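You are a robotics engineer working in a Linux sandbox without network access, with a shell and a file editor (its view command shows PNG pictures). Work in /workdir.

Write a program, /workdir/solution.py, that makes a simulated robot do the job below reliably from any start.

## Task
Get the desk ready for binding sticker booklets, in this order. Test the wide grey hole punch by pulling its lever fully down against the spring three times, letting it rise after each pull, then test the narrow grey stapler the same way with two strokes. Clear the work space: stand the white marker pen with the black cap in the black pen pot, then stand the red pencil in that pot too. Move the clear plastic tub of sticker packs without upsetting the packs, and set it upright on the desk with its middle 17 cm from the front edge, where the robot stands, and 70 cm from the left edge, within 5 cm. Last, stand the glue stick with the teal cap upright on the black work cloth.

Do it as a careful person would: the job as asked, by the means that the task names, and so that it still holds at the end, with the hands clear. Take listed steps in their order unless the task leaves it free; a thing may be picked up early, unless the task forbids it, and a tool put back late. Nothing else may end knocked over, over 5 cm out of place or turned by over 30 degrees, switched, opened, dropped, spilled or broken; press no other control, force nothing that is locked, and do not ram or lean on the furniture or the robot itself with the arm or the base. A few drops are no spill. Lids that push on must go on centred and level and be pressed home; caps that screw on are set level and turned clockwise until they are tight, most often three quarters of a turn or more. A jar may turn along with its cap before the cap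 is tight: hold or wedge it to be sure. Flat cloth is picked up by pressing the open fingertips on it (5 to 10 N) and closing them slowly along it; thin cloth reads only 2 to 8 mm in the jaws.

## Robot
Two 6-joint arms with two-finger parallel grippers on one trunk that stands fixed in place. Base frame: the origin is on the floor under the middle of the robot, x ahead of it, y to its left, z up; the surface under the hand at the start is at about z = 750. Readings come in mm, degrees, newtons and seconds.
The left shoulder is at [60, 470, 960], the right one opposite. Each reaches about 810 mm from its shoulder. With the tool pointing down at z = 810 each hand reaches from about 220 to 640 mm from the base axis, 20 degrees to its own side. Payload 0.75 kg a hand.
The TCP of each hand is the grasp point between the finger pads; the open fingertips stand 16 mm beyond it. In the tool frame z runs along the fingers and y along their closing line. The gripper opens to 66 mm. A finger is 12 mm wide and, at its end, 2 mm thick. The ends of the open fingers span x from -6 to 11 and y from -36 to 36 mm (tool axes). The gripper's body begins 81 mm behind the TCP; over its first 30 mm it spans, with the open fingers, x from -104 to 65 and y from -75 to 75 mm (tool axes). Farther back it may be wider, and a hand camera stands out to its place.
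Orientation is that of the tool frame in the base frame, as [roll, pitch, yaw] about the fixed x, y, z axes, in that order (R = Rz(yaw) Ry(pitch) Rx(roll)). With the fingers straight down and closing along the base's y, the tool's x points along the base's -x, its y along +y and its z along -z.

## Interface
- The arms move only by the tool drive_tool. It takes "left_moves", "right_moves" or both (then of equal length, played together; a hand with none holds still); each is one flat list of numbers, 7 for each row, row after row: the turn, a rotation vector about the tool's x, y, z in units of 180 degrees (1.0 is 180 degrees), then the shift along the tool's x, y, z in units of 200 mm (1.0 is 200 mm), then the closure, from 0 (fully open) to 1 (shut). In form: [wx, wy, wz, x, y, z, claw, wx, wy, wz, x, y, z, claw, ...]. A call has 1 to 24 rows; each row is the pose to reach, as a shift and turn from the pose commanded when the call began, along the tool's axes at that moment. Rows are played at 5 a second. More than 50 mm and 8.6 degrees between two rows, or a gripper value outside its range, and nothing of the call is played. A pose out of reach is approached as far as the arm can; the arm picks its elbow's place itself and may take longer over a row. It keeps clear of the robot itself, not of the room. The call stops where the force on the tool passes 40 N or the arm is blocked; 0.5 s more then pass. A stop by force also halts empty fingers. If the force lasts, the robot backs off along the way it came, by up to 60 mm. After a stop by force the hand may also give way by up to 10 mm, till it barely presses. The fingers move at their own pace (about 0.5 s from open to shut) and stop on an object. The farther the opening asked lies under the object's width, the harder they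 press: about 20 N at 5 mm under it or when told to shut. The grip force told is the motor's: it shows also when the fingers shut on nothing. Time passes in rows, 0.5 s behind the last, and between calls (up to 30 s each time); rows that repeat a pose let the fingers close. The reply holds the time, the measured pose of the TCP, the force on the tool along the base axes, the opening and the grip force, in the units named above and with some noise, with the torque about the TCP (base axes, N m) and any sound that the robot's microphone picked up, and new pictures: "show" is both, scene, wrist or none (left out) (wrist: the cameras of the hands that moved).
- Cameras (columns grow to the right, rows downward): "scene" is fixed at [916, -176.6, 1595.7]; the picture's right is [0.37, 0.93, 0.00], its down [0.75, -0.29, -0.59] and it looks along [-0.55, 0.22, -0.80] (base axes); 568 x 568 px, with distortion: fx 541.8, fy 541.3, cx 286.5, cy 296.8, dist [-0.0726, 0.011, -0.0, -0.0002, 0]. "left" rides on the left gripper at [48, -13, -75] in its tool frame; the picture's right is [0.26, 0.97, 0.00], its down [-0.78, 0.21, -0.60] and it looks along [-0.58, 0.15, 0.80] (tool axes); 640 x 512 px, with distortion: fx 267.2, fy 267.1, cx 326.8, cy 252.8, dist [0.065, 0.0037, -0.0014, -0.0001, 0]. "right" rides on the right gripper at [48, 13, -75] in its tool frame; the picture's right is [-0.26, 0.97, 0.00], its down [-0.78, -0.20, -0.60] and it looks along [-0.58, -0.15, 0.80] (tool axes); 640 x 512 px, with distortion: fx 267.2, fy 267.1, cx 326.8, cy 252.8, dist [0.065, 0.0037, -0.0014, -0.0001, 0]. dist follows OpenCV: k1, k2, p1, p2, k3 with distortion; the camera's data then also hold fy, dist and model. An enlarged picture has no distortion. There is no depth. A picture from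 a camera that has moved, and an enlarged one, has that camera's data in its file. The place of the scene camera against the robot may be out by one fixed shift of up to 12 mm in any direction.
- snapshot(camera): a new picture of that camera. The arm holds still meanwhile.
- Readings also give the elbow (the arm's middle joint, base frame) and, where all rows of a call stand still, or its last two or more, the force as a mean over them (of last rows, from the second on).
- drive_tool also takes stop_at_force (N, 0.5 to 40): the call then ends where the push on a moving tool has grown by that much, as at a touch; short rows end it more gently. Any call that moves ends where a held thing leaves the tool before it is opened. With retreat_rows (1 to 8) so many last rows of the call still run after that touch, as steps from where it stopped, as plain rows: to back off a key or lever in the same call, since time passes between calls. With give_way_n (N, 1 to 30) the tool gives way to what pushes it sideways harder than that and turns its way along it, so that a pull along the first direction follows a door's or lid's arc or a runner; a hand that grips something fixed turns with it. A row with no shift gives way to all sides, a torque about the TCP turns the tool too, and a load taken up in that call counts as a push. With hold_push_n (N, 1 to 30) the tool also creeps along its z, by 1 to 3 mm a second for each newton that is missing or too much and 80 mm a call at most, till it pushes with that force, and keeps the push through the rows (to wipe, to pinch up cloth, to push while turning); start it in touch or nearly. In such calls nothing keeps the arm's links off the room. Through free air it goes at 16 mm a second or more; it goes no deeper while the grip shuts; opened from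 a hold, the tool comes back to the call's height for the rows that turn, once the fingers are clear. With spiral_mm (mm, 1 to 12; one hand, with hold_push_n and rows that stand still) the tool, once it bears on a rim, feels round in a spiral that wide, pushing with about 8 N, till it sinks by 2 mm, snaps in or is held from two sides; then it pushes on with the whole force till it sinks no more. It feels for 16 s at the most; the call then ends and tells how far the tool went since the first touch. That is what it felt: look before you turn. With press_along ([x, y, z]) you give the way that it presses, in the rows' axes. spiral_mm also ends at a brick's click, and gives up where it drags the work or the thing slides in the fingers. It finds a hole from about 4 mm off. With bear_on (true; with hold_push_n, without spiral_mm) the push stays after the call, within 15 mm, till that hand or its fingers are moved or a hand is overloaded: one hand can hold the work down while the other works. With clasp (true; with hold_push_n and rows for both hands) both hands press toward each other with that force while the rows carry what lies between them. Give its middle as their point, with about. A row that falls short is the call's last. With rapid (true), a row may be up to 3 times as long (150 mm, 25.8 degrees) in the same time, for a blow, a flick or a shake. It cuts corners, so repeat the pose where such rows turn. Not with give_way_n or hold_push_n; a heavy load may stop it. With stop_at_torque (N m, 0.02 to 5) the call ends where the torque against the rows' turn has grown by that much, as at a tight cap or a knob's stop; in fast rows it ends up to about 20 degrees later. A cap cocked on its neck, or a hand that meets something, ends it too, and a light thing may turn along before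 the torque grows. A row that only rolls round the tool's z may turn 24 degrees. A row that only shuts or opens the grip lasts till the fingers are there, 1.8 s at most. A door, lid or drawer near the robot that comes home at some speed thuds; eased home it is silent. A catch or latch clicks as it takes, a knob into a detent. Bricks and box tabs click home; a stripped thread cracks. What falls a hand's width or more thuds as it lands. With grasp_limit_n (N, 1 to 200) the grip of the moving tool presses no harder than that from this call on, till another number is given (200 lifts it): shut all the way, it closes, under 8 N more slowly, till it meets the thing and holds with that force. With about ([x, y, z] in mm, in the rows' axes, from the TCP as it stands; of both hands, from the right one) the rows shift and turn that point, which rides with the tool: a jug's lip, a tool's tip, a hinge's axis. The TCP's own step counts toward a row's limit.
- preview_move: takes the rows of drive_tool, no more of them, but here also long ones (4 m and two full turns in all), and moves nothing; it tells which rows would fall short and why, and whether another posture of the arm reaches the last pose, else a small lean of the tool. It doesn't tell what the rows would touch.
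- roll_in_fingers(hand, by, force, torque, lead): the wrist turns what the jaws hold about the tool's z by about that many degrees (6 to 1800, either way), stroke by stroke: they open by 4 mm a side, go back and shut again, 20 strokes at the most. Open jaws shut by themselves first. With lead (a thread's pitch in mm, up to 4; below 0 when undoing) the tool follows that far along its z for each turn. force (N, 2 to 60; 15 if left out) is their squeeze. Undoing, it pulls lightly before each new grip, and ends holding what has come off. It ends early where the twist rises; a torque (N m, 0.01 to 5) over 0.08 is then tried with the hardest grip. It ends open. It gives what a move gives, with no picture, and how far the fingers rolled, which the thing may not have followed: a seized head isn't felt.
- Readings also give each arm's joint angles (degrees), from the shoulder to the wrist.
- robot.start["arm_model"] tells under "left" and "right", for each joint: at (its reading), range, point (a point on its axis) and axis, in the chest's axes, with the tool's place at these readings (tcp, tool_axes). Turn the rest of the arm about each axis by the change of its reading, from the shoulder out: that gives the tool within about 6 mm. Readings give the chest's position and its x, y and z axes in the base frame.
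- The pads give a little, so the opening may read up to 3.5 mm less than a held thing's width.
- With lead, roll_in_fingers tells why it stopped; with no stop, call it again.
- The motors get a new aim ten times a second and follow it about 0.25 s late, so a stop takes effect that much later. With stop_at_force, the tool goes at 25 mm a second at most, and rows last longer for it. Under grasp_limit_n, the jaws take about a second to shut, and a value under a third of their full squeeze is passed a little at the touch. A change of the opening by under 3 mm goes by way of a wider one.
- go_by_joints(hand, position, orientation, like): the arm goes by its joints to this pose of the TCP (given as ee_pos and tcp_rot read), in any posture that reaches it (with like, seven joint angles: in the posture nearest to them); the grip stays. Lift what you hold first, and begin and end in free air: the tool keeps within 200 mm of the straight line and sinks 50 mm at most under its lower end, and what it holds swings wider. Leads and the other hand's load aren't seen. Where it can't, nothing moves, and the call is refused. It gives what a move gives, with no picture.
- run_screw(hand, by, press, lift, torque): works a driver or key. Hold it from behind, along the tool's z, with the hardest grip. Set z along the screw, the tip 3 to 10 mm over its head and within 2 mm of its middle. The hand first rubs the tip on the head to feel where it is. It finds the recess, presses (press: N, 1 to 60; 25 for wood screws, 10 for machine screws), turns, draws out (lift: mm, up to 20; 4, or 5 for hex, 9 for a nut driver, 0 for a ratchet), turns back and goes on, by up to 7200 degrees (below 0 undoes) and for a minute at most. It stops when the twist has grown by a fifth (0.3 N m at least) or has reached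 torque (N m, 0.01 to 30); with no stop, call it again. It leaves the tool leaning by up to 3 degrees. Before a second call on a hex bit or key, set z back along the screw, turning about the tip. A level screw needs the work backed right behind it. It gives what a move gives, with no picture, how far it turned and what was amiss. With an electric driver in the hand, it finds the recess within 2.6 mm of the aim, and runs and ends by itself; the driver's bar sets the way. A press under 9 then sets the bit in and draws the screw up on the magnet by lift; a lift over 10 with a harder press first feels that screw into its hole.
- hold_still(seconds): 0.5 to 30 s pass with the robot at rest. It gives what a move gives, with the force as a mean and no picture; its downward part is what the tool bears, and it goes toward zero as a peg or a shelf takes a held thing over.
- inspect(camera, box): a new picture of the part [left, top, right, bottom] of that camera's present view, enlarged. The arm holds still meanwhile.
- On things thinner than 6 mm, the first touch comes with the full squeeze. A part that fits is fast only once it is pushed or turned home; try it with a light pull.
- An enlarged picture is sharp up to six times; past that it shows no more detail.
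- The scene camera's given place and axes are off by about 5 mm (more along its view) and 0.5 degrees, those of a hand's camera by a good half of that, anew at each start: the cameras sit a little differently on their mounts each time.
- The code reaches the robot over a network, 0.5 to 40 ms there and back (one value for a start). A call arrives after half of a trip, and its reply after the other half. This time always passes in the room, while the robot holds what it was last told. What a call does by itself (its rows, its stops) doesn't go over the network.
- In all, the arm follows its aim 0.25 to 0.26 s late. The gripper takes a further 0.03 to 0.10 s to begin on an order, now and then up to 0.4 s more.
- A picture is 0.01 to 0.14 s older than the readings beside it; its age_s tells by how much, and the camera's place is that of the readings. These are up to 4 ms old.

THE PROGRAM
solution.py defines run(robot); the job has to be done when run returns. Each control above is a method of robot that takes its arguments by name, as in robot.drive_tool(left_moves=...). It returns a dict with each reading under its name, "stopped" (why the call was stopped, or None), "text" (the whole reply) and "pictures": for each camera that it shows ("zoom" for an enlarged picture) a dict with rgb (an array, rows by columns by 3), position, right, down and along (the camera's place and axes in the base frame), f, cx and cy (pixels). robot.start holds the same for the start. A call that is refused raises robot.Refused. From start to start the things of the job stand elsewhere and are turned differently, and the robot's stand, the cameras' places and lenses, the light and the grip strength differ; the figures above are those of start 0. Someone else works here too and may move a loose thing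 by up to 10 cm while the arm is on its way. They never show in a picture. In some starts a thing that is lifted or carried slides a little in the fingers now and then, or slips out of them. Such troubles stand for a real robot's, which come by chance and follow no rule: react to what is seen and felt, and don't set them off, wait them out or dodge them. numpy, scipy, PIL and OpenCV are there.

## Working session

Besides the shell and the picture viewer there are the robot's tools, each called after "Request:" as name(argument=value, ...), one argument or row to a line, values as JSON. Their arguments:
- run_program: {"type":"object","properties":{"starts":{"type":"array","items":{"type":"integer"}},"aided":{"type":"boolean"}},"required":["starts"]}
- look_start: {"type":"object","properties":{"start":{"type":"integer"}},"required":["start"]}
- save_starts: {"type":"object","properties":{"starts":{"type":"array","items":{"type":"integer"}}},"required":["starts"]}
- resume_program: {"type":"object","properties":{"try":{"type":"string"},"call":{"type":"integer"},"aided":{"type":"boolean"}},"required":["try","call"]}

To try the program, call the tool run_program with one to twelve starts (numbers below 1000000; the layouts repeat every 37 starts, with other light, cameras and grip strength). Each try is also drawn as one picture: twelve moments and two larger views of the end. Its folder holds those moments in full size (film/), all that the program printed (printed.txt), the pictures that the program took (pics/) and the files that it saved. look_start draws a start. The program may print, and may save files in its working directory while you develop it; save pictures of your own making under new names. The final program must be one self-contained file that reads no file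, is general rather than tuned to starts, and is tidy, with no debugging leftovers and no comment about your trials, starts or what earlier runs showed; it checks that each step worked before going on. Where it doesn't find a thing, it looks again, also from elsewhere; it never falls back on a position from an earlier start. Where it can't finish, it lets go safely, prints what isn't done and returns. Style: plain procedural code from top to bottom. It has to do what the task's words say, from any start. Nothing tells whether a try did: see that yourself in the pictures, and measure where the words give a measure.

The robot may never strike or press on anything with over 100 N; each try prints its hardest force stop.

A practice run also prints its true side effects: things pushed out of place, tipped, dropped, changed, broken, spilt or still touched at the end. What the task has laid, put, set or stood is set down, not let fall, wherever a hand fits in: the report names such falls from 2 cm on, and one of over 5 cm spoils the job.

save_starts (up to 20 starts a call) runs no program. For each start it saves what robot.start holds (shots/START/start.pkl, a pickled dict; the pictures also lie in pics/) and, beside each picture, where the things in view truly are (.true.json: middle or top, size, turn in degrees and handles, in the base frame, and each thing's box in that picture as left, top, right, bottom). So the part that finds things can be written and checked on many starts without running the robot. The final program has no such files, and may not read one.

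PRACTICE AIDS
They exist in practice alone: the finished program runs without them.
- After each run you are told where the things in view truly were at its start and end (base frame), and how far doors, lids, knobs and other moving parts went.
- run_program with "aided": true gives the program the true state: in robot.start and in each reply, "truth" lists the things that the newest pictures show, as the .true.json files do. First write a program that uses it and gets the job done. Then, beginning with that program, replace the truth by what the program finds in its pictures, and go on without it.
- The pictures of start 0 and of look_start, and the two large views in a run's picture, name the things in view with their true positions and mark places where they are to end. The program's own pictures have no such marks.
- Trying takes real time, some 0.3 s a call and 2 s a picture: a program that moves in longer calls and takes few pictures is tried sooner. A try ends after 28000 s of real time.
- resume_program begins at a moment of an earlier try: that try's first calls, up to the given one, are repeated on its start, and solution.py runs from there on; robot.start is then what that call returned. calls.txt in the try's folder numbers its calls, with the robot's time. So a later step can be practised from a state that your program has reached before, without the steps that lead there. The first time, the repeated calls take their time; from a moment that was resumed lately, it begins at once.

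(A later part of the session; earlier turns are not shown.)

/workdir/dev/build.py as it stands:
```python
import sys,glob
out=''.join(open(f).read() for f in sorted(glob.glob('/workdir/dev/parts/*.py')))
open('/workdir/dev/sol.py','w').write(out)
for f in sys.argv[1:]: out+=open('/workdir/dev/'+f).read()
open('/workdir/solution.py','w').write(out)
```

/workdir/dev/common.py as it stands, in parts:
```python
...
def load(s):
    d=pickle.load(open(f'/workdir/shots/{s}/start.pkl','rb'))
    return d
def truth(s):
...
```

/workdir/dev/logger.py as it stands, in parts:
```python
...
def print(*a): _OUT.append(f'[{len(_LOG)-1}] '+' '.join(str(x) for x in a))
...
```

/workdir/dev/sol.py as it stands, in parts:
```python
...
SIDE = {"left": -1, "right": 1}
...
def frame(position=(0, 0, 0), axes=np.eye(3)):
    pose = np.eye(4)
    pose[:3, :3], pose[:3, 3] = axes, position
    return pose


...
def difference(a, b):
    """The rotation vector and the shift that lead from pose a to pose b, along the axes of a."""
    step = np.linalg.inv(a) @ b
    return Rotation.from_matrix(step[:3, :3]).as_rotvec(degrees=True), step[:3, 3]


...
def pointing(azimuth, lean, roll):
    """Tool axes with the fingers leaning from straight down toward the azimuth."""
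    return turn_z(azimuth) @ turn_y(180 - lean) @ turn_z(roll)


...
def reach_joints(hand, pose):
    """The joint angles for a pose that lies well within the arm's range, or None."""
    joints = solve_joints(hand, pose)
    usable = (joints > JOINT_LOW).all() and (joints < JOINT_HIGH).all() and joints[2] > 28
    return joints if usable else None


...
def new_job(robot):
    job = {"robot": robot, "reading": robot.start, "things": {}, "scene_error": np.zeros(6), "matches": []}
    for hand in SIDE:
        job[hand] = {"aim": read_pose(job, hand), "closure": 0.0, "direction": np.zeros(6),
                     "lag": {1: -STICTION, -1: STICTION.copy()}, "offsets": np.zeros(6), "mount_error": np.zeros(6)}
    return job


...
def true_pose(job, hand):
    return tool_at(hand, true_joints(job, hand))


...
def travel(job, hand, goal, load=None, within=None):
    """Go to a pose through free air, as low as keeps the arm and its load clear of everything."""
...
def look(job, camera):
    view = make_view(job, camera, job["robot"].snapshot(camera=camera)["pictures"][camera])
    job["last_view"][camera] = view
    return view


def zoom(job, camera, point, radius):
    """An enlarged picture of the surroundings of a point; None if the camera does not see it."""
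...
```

View /workdir/viz/a.png

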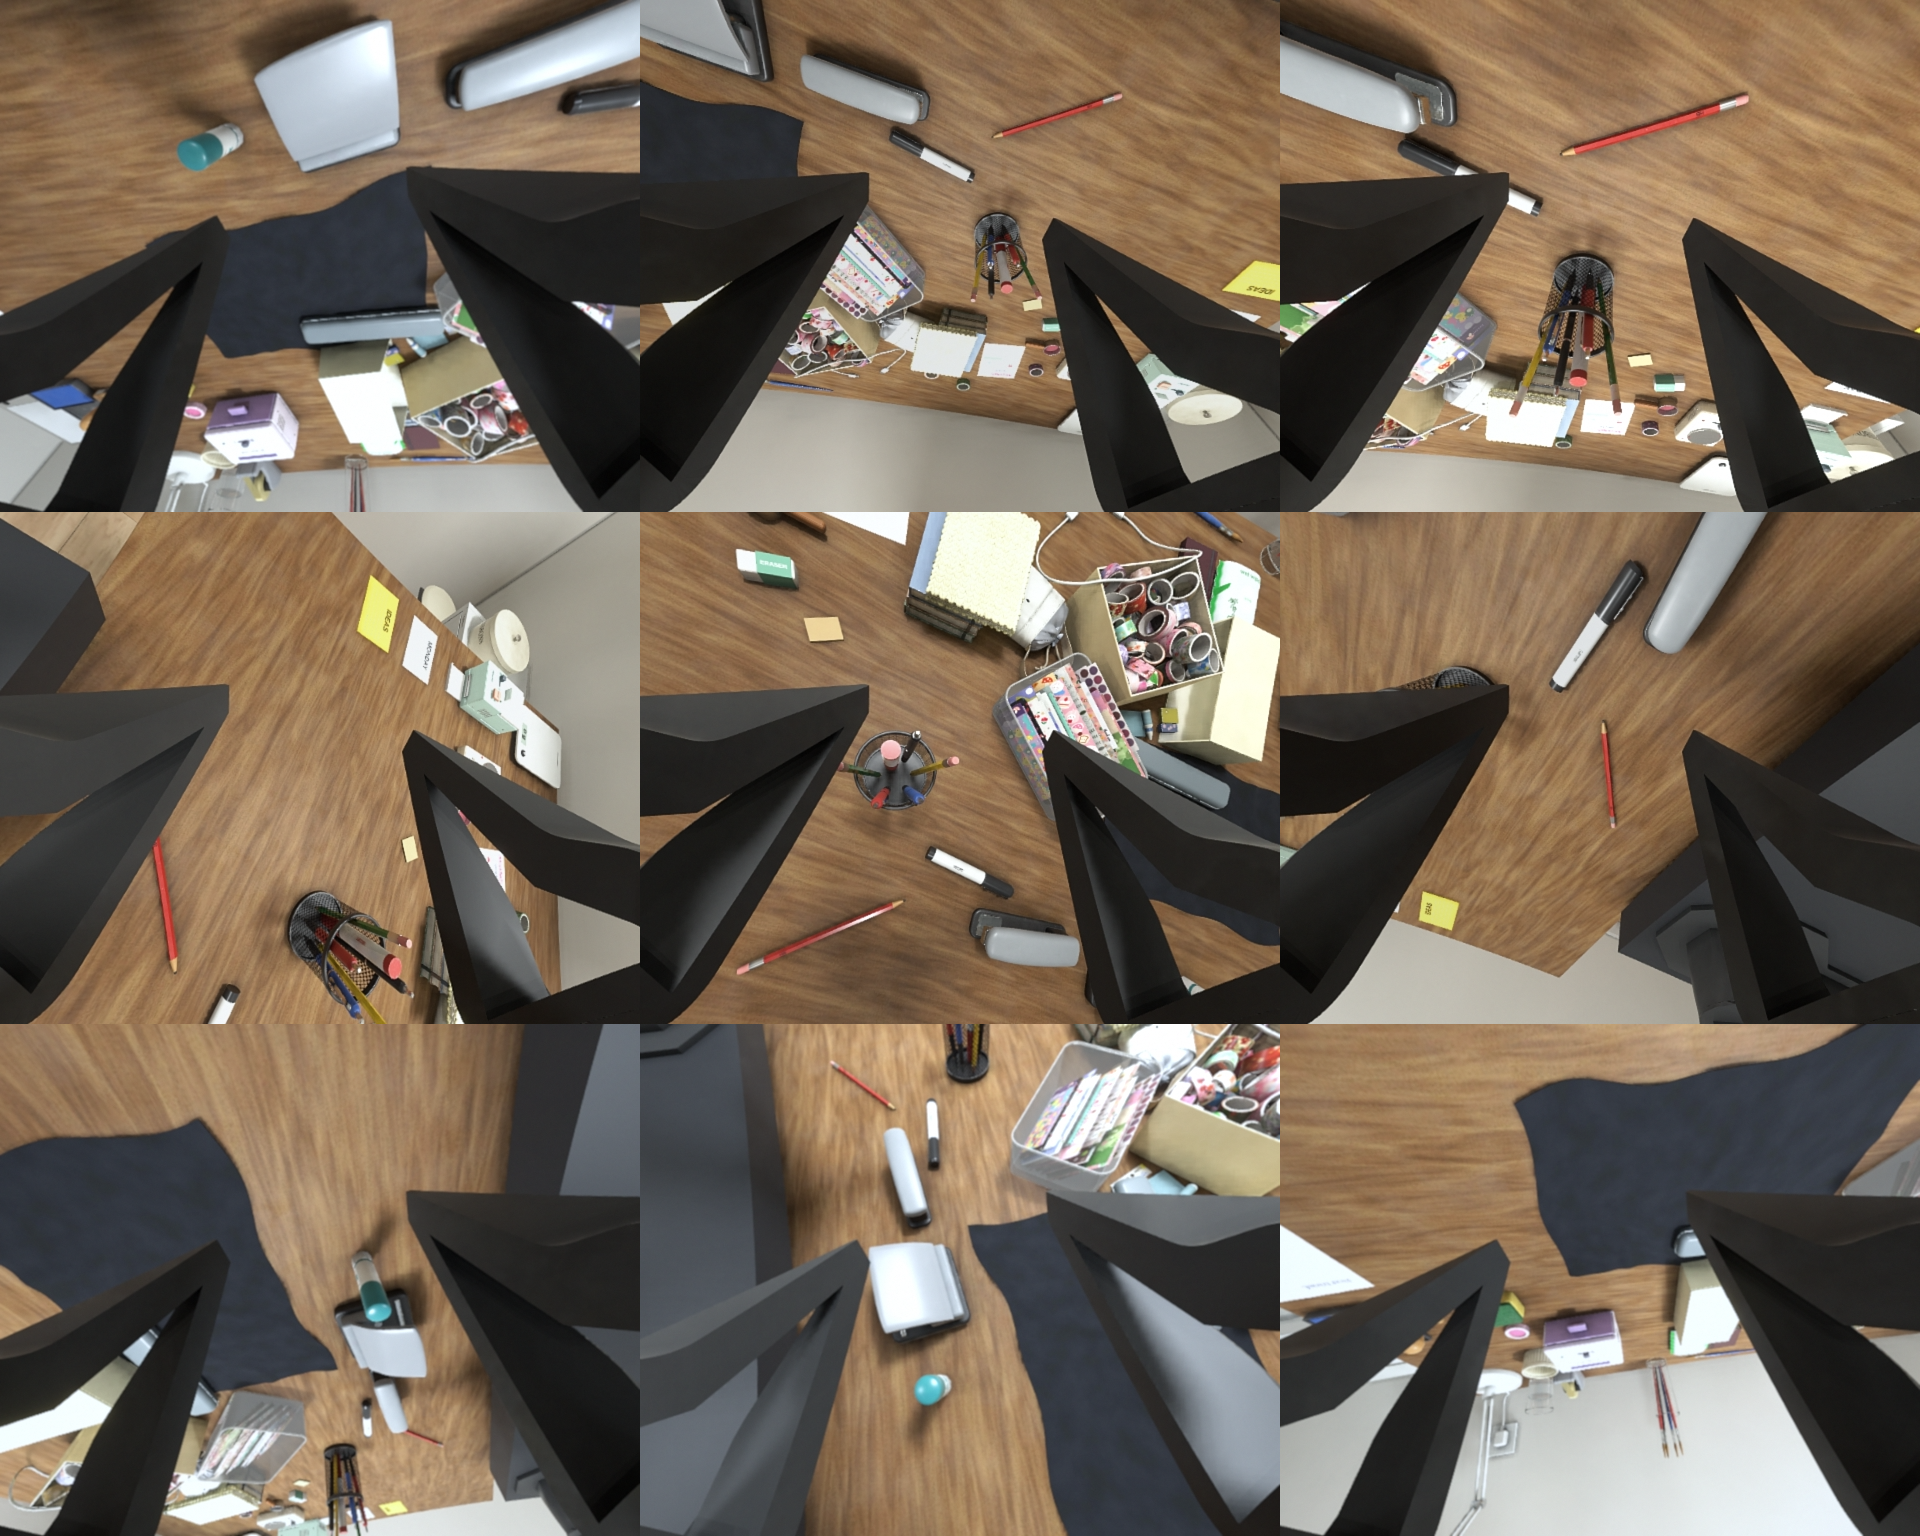

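View /workdir/viz/b.png

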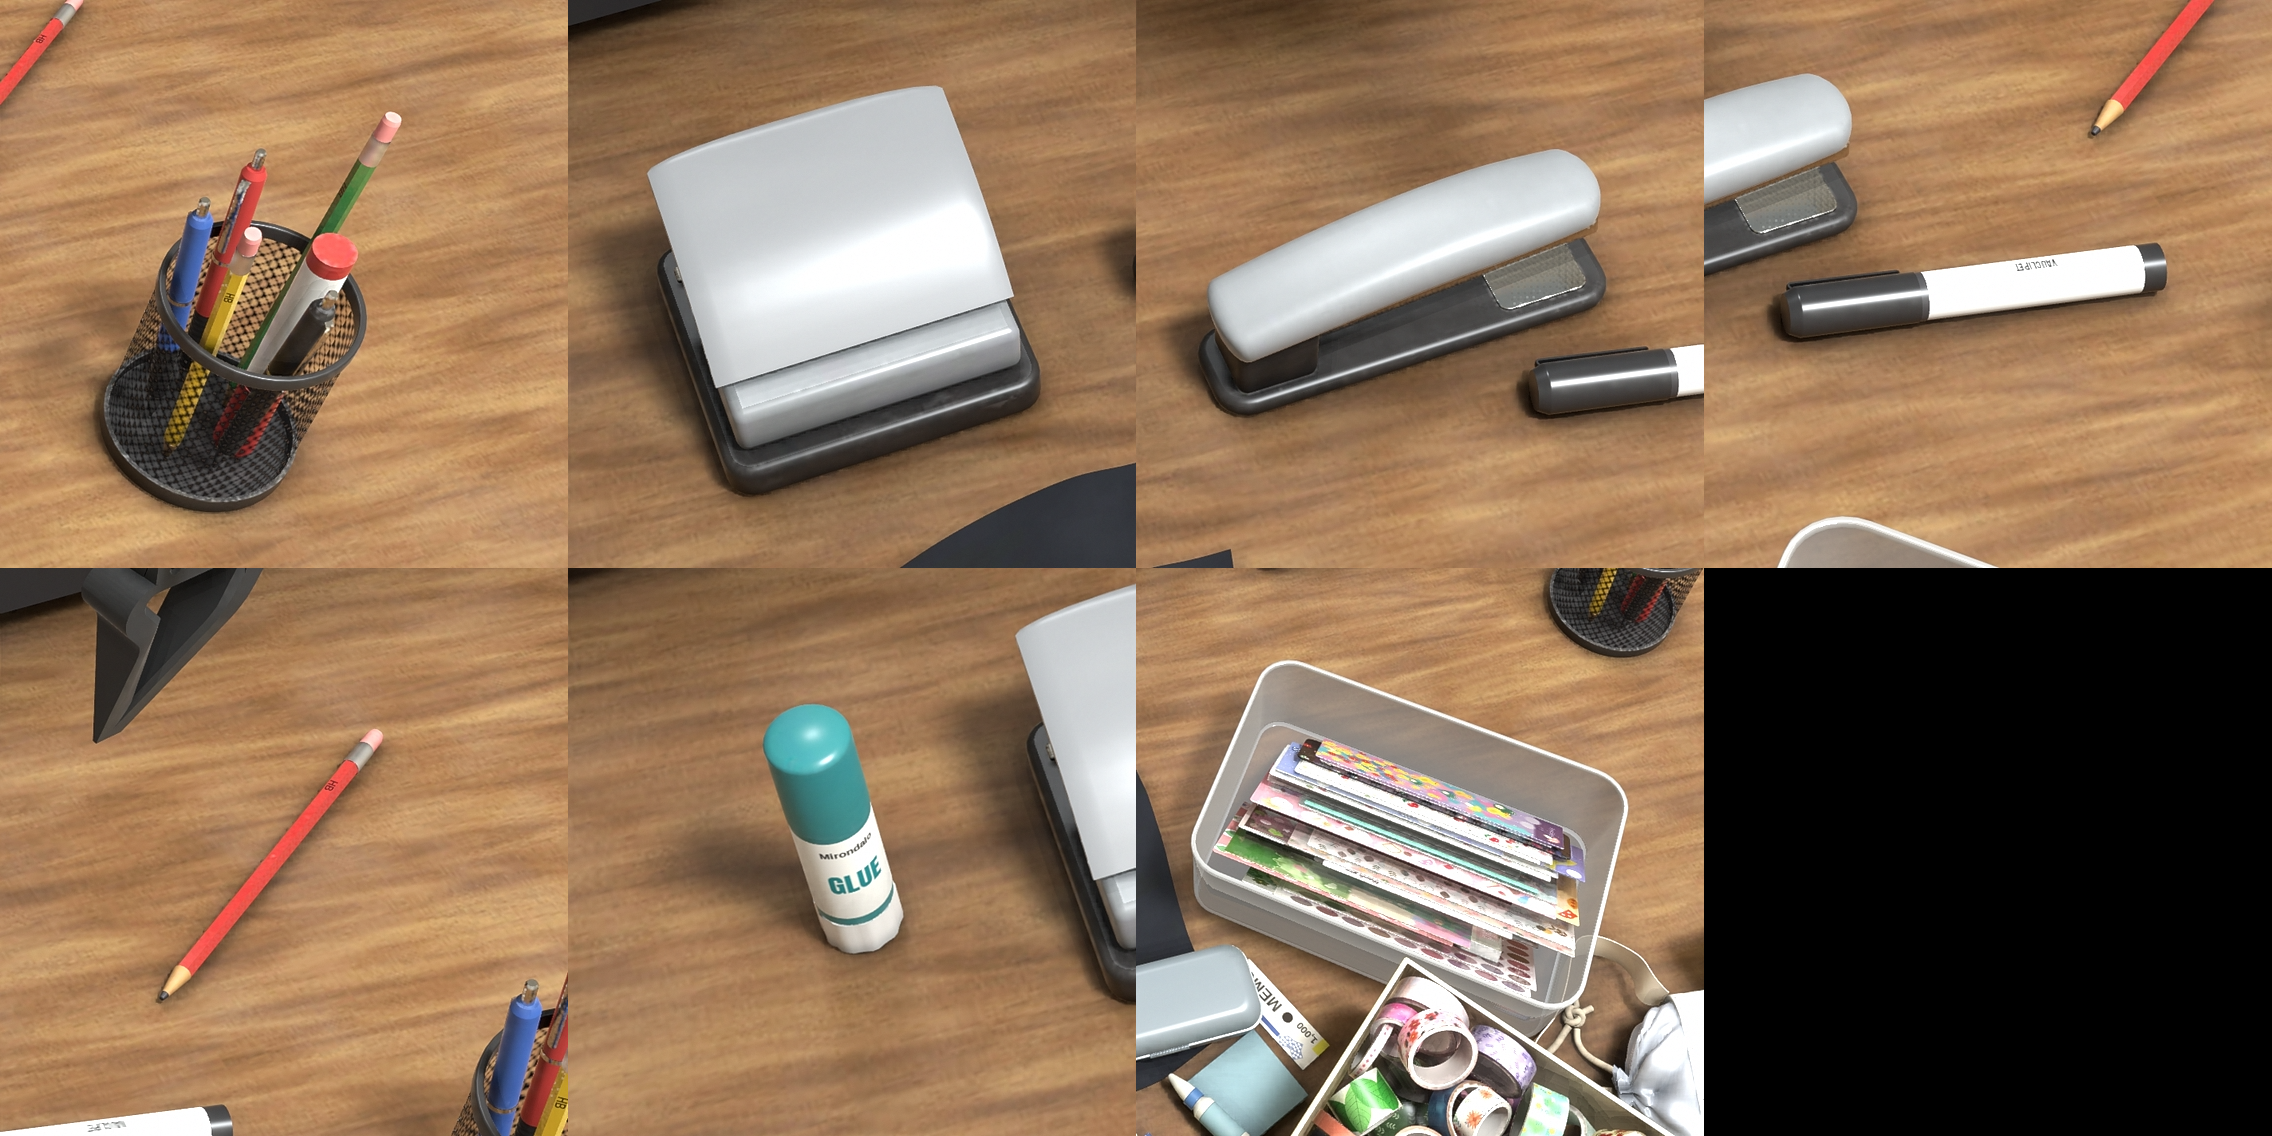

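```bash
cd /workdir/dev; python3 -c "
from common import *
np.set_printoptions(precision=0,suppress=True,linewidth=200)
for s in range(37):
    d=load(s); T=truth(s); g=lambda n:[t for t in T if t['name']==n and t.get('tilt',0)<20]
    f=lambda n:(lambda t:'%4d %4d %4d'%(*t[0].get('centre',t[0].get('top'))[:2],t[0].get('yaw',0)) if t else '   -    -    -')(g(n))
    print('%2d'%s,np.array(d['left_ee_pos']),np.array(d['right_ee_pos']),'cam',np.array(d['pictures']['scene']['position']),'|D',f('desk front strip')[:9],'|M',f('marker pen'),'|P',f('pencil'),'|O',f('pen pot'),'|G',f('glue stick')[:9])
"
```

```text
 0 [ 338.  246. 1107.] [ 350.  -53. 1000.] cam [ 916. -177. 1596.] |D  275  100 |M  421  214 -102 |P  325  366  -59 |O  524  351 -131 |G  332 -181
 1 [ 373.  265. 1063.] [ 285.  -50. 1052.] cam [1007. -366. 1406.] |D  275   50 |M  438  181   87 |P  342  354 -176 |O  591  324  -83 |G  363 -256
 2 [ 322.  268. 1091.] [ 288.  -32. 1053.] cam [1037.  -66. 1505.] |D  225  100 |M  394  231 -127 |P  252  437  -60 |O  524  505 -117 |G  300 -161
 3 [ 353.  225. 1082.] [ 345.  -82. 1035.] cam [ 972.   62. 1575.] |D  275   50 |M  418   85 -100 |P  301  247  -80 |O  584  277 -154 |G  358 -255
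 4 [ 340.  244. 1103.] [ 345.  -79. 1012.] cam [ 767. -516. 1438.] |D  275   50 |M  449  245  -78 |P  244  285  133 |O  569  400  -98 |G  378 -215
 5 [ 309.  173. 1066.] [ 331. -125. 1049.] cam [ 775.  544. 1485.] |D  225    0 |M  346  199 -114 |P  321  325    4 |O  495  313   82 |G  340 -280
 6 [ 347.   72. 1034.] [ 421. -321. 1043.] cam [1011.  310. 1440.] |D  275 -150 |M  468  -88   81 |P  318  105  124 |O  612  134  -88 |G  355 -410
 7 [ 434.  328. 1052.] [ 348.  -63. 1032.] cam [1116. -120. 1446.] |D  275   50 |M  513  239    5 |P  335  227 -162 |O  572  466   44 |G  384 -206
 8 [ 346.  236. 1078.] [346. -74. 976.] cam [ 870.  382. 1621.] |D  275   50 |M  456  182   82 |P  293  374  -22 |O  514  420  104 |G  361 -252
 9 [ 312.  168. 1069.] [ 348.  -63. 1032.] cam [1018. -282. 1448.] |D  275   50 |M  465  105   92 |P  381  303 -137 |O  561  287  101 |G  356 -218
10 [ 300.  189. 1105.] [ 280.  -75. 1048.] cam [ 652. -583. 1460.] |D  275   50 |M  462  132  -96 |P  273  246 -178 |O  618  312 -169 |G  352 -221
11 [ 284.   62. 1056.] [ 395. -324. 1039.] cam [ 824. -621. 1500.] |D  275 -150 |M  442 -153  115 |P  328  150  -82 |O  550  254   63 |G  372 -418
12 [ 416.  260. 1026.] [ 342.  -90. 1036.] cam [ 954. -384. 1389.] |D  225   50 |M  380  217  101 |P  247  360  -66 |O  556  351 -154 |G  318 -259
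13 [ 363.  209. 1008.] [ 340.  -97. 1029.] cam [ 851.  309. 1598.] |D  225    0 |M  401   17 -109 |P  336  313 -103 |O  585  281  -26 |G  281 -307
14 [ 368.  201. 1046.] [ 348.  -65. 1009.] cam [ 783. -513. 1469.] |D  275   50 |M  451  136 -116 |P  273  333   57 |O  655  343 -104 |G  395 -210
15 [ 418.  292. 1054.] [ 346.  -74. 1017.] cam [1078.  -15. 1476.] |D  275   50 |M  430  113  100 |P  325  303 -170 |O    -    -    - |G  386 -215
16 [ 288.   29. 1047.] [ 375. -286. 1097.] cam [ 664. -657. 1537.] |D  275 -150 |M  502   62  161 |P  347  105 -116 |O  505  272  -64 |G  370 -454
17 [ 375.  269. 1036.] [ 289.  -25. 1057.] cam [ 786. -538. 1398.] |D  275  100 |M  460  192   69 |P  327  397  110 |O  618  369  -43 |G  380 -169
18 [ 456.  384. 1000.] [351. -46. 976.] cam [ 893. -310. 1542.] |D  275  100 |M  439  145  -79 |P  355  428 -122 |O  673  359  -55 |G  374 -143
19 [ 349.  232. 1072.] [345. -75. 977.] cam [ 910.  122. 1654.] |D  275   50 |M  474  205   82 |P  282  364  -77 |O  626  352   86 |G  331 -231
20 [ 432.  247. 1003.] [ 343.  -88. 1014.] cam [ 962. -464. 1348.] |D  275   50 |M  449  141  -80 |P  392  364   59 |O  608  286 -113 |G  333 -222
21 [ 416.  269. 1040.] [ 274.  -95. 1083.] cam [1110. -141. 1405.] |D  275   50 |M  444   73 -125 |P  332  320   49 |O  639  322   49 |G  375 -226
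22 [ 367.  201. 1017.] [ 332. -122. 1005.] cam [ 907. -339. 1502.] |D  275   50 |M  422  169   88 |P  287  230   17 |O  585  340  -30 |G  388 -242
23 [ 349.   62. 1012.] [ 346. -236. 1090.] cam [ 832. -647. 1440.] |D  275 -150 |M  433  -14 -103 |P  270   40 -139 |O  592  246  -41 |G  379 -403
24 [ 420.  298. 1059.] [ 287.  -44. 1062.] cam [ 792. -373. 1589.] |D  275   50 |M  482  249  174 |P  337  261 -106 |O  536  398   57 |G  366 -241
25 [ 353.  224. 1067.] [ 336. -110.  978.] cam [ 959. -180. 1563.] |D  275   50 |M  421  106   84 |P  309  231  -50 |O  543  359 -161 |G  379 -241
26 [ 287.   47. 1058.] [ 374. -338. 1100.] cam [ 869.  250. 1564.] |D  275 -150 |M  469  -41   90 |P  339    5  -14 |O  552  153  140 |G  383 -419
27 [ 261.  127. 1077.] [ 338. -104.  978.] cam [ 902.  434. 1559.] |D  275   50 |M  426   58  -93 |P  334  225  153 |O  600  375  -65 |G  343 -203
28 [353.  24. 995.] [ 360. -329. 1031.] cam [ 890.  853. 1571.] |D  275 -150 |M  474  -33   86 |P  285   37   92 |O    -    -    - |G  342 -427
29 [ 315.  161. 1081.] [350. -52. 976.] cam [ 907. -384. 1445.] |D  225   50 |M  394   83   96 |P  307  313   41 |O  629  321 -114 |G  306 -204
30 [ 336.  249. 1066.] [ 338. -106.  978.] cam [1136. -164. 1348.] |D  275   50 |M  454  229  -64 |P  321  276   42 |O  574  302 -123 |G  370 -245
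31 [ 349.  231. 1062.] [350. -50. 976.] cam [ 905.  599. 1914.] |D  275   50 |M  422  254  -84 |P  308  229 -101 |O  614  359   38 |G  369 -204
32 [ 304.  181. 1106.] [ 347.  -70. 1032.] cam [ 570. -650. 1364.] |D  225   50 |M  428  179  -83 |P  241  279  -78 |O  458  462   43 |G  322 -200
33 [ 332.  256. 1097.] [ 337. -109. 1032.] cam [ 873.  653. 1401.] |D  275   50 |M  426   80 -110 |P  365  270 -170 |O    -    -    - |G  336 -208
34 [ 342.  241. 1070.] [ 283.  -64. 1064.] cam [ 944. -225. 1565.] |D  275   50 |M  457  101  -86 |P  304  323   35 |O  555  295 -152 |G  334 -239
35 [353.  24. 976.] [ 368. -266. 1089.] cam [1138. -144. 1479.] |D  275 -150 |M  434  -18   79 |P  290  164  168 |O  562  267   -6 |G  381 -436
36 [ 346.  235. 1092.] [346. -71. 976.] cam [ 840. -463. 1483.] |D  275   50 |M  376  206   -3 |P  400  333   38 |O  614  283  138 |G  336 -205
```

```bash
cd /workdir/dev; python3 - <<'E'
import re
s=open('parts/30_motion.py').read()
s=s.replace('''"things": {}, "scene_error": np.zeros(6), "matches": []}''','''"things": {}, "scene_error": np.zeros(6), "wood": {},
           "last_view": {}}''')
open('parts/30_motion.py','w').write(s)
E
cat > x2.py <<'E'


PARKED = {"left": frame((280, 625, 1050), pointing(35, 0, 0)), "right": frame((280, -625, 1050), pointing(-35, 0, 0))}
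SURVEY = {"left": [((330,470,1040),(80,55,155)),((520,330,1060),(0,45,165)),((470,60,1040),(-45,40,165)),((330,330,980),(-30,10,110)),((340,130,1000),(-45,20,0)),((330,330,980),(0,0,0)),((380,200,1000),(0,10,-100))],
 "right": [((350,-330,980),(0,0,-90)),((400,-300,1000),(10,20,0)),((300,-200,960),(50,0,0)),((330,-120,980),(45,10,100)),((380,-150,1030),(70,55,160)),((480,-300,1040),(20,45,165))]}
def run(robot):
    job=new_job(robot)
    job['things']['unknown']={'block':(620,100,0,210,500,0,930)}
    for h in SIDE: travel(job,h,PARKED[h])
    scene=look(job,'scene')
    T={t['name']:t for t in robot.start['truth'] if t.get('tilt',0)<20}
    for h in SIDE:
        for p,o in SURVEY[h]:
            g=frame(p,pointing(*o)); print(h,reach_joints(h,g)); travel(job,h,g); print(difference(true_pose(job,h),g)[1]); look(job,h)
            T.update({t['name']:t for t in job['reading']['truth'] if t.get('tilt',0)<20})
        travel(job,h,PARKED[h])
    for n,dz,r in(('pen pot',80,110),('hole punch',20,100),('stapler',10,100),('marker pen',0,100),('pencil',0,110),('glue stick',0,80),('sticker tub',0,160)):
        if n in T: zoom(job,'scene',np.add(T[n].get('centre',T[n].get('top')),[0,0,dz]),r)
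E
python3 build.py x2.py logger.py; python3 -c "
exec(open('sol.py').read()); exec(open('x2.py').read())
np.set_printoptions(precision=0,suppress=True)
for h in SIDE:
    print(reach_joints(h,PARKED[h]))
    for p,o in SURVEY[h]: print(h,reach_joints(h,frame(p,pointing(*o))))
"
```

```text
[-35. -17. 110.   0.  87.  -0.]
left [ 34.  -9. 121. -49.  95. -34.]
left [  24.   -1.  103.  -27.   39. -126.]
left [  45.   19.   77.   -0.   44. -165.]
left [  27.  -14.  122.    1.   63. -113.]
left [52.  4. 99. -3. 57.  8.]
left [ 27.  -8. 115.  -0.  73.  27.]
left [ 43.   7.  93.  -7.  73. 145.]
[-35. -17. 110.   0.  87.  -0.]
right [ 26.  -5. 111.  -0.  74. -64.]
right [ 30.  -7. 111.  -8.  56.  23.]
right [ 48.   3. 105.   0.  71.  -2.]
right [ 53.  11.  92.  -1.  67. 108.]
right [ 32.  -4. 118.  62.  35.  79.]
right None
```

```bash
cd /workdir/dev; sed -i 's/((480,-300,1040),(20,45,165))/((480,-300,1040),(20,45,150))/; s/((470,60,1040),(-45,40,165))/((470,60,1040),(-45,40,155))/' x2.py; python3 build.py x2.py logger.py; python3 -c "
exec(open('sol.py').read()); exec(open('x2.py').read())
np.set_printoptions(precision=0,suppress=True)
print(reach_joints('right',frame(SURVEY['right'][-1][0],pointing(*SURVEY['right'][-1][1]))))
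"
```

```text
[ 23.  -7. 113.  -4.  29. 156.]
```

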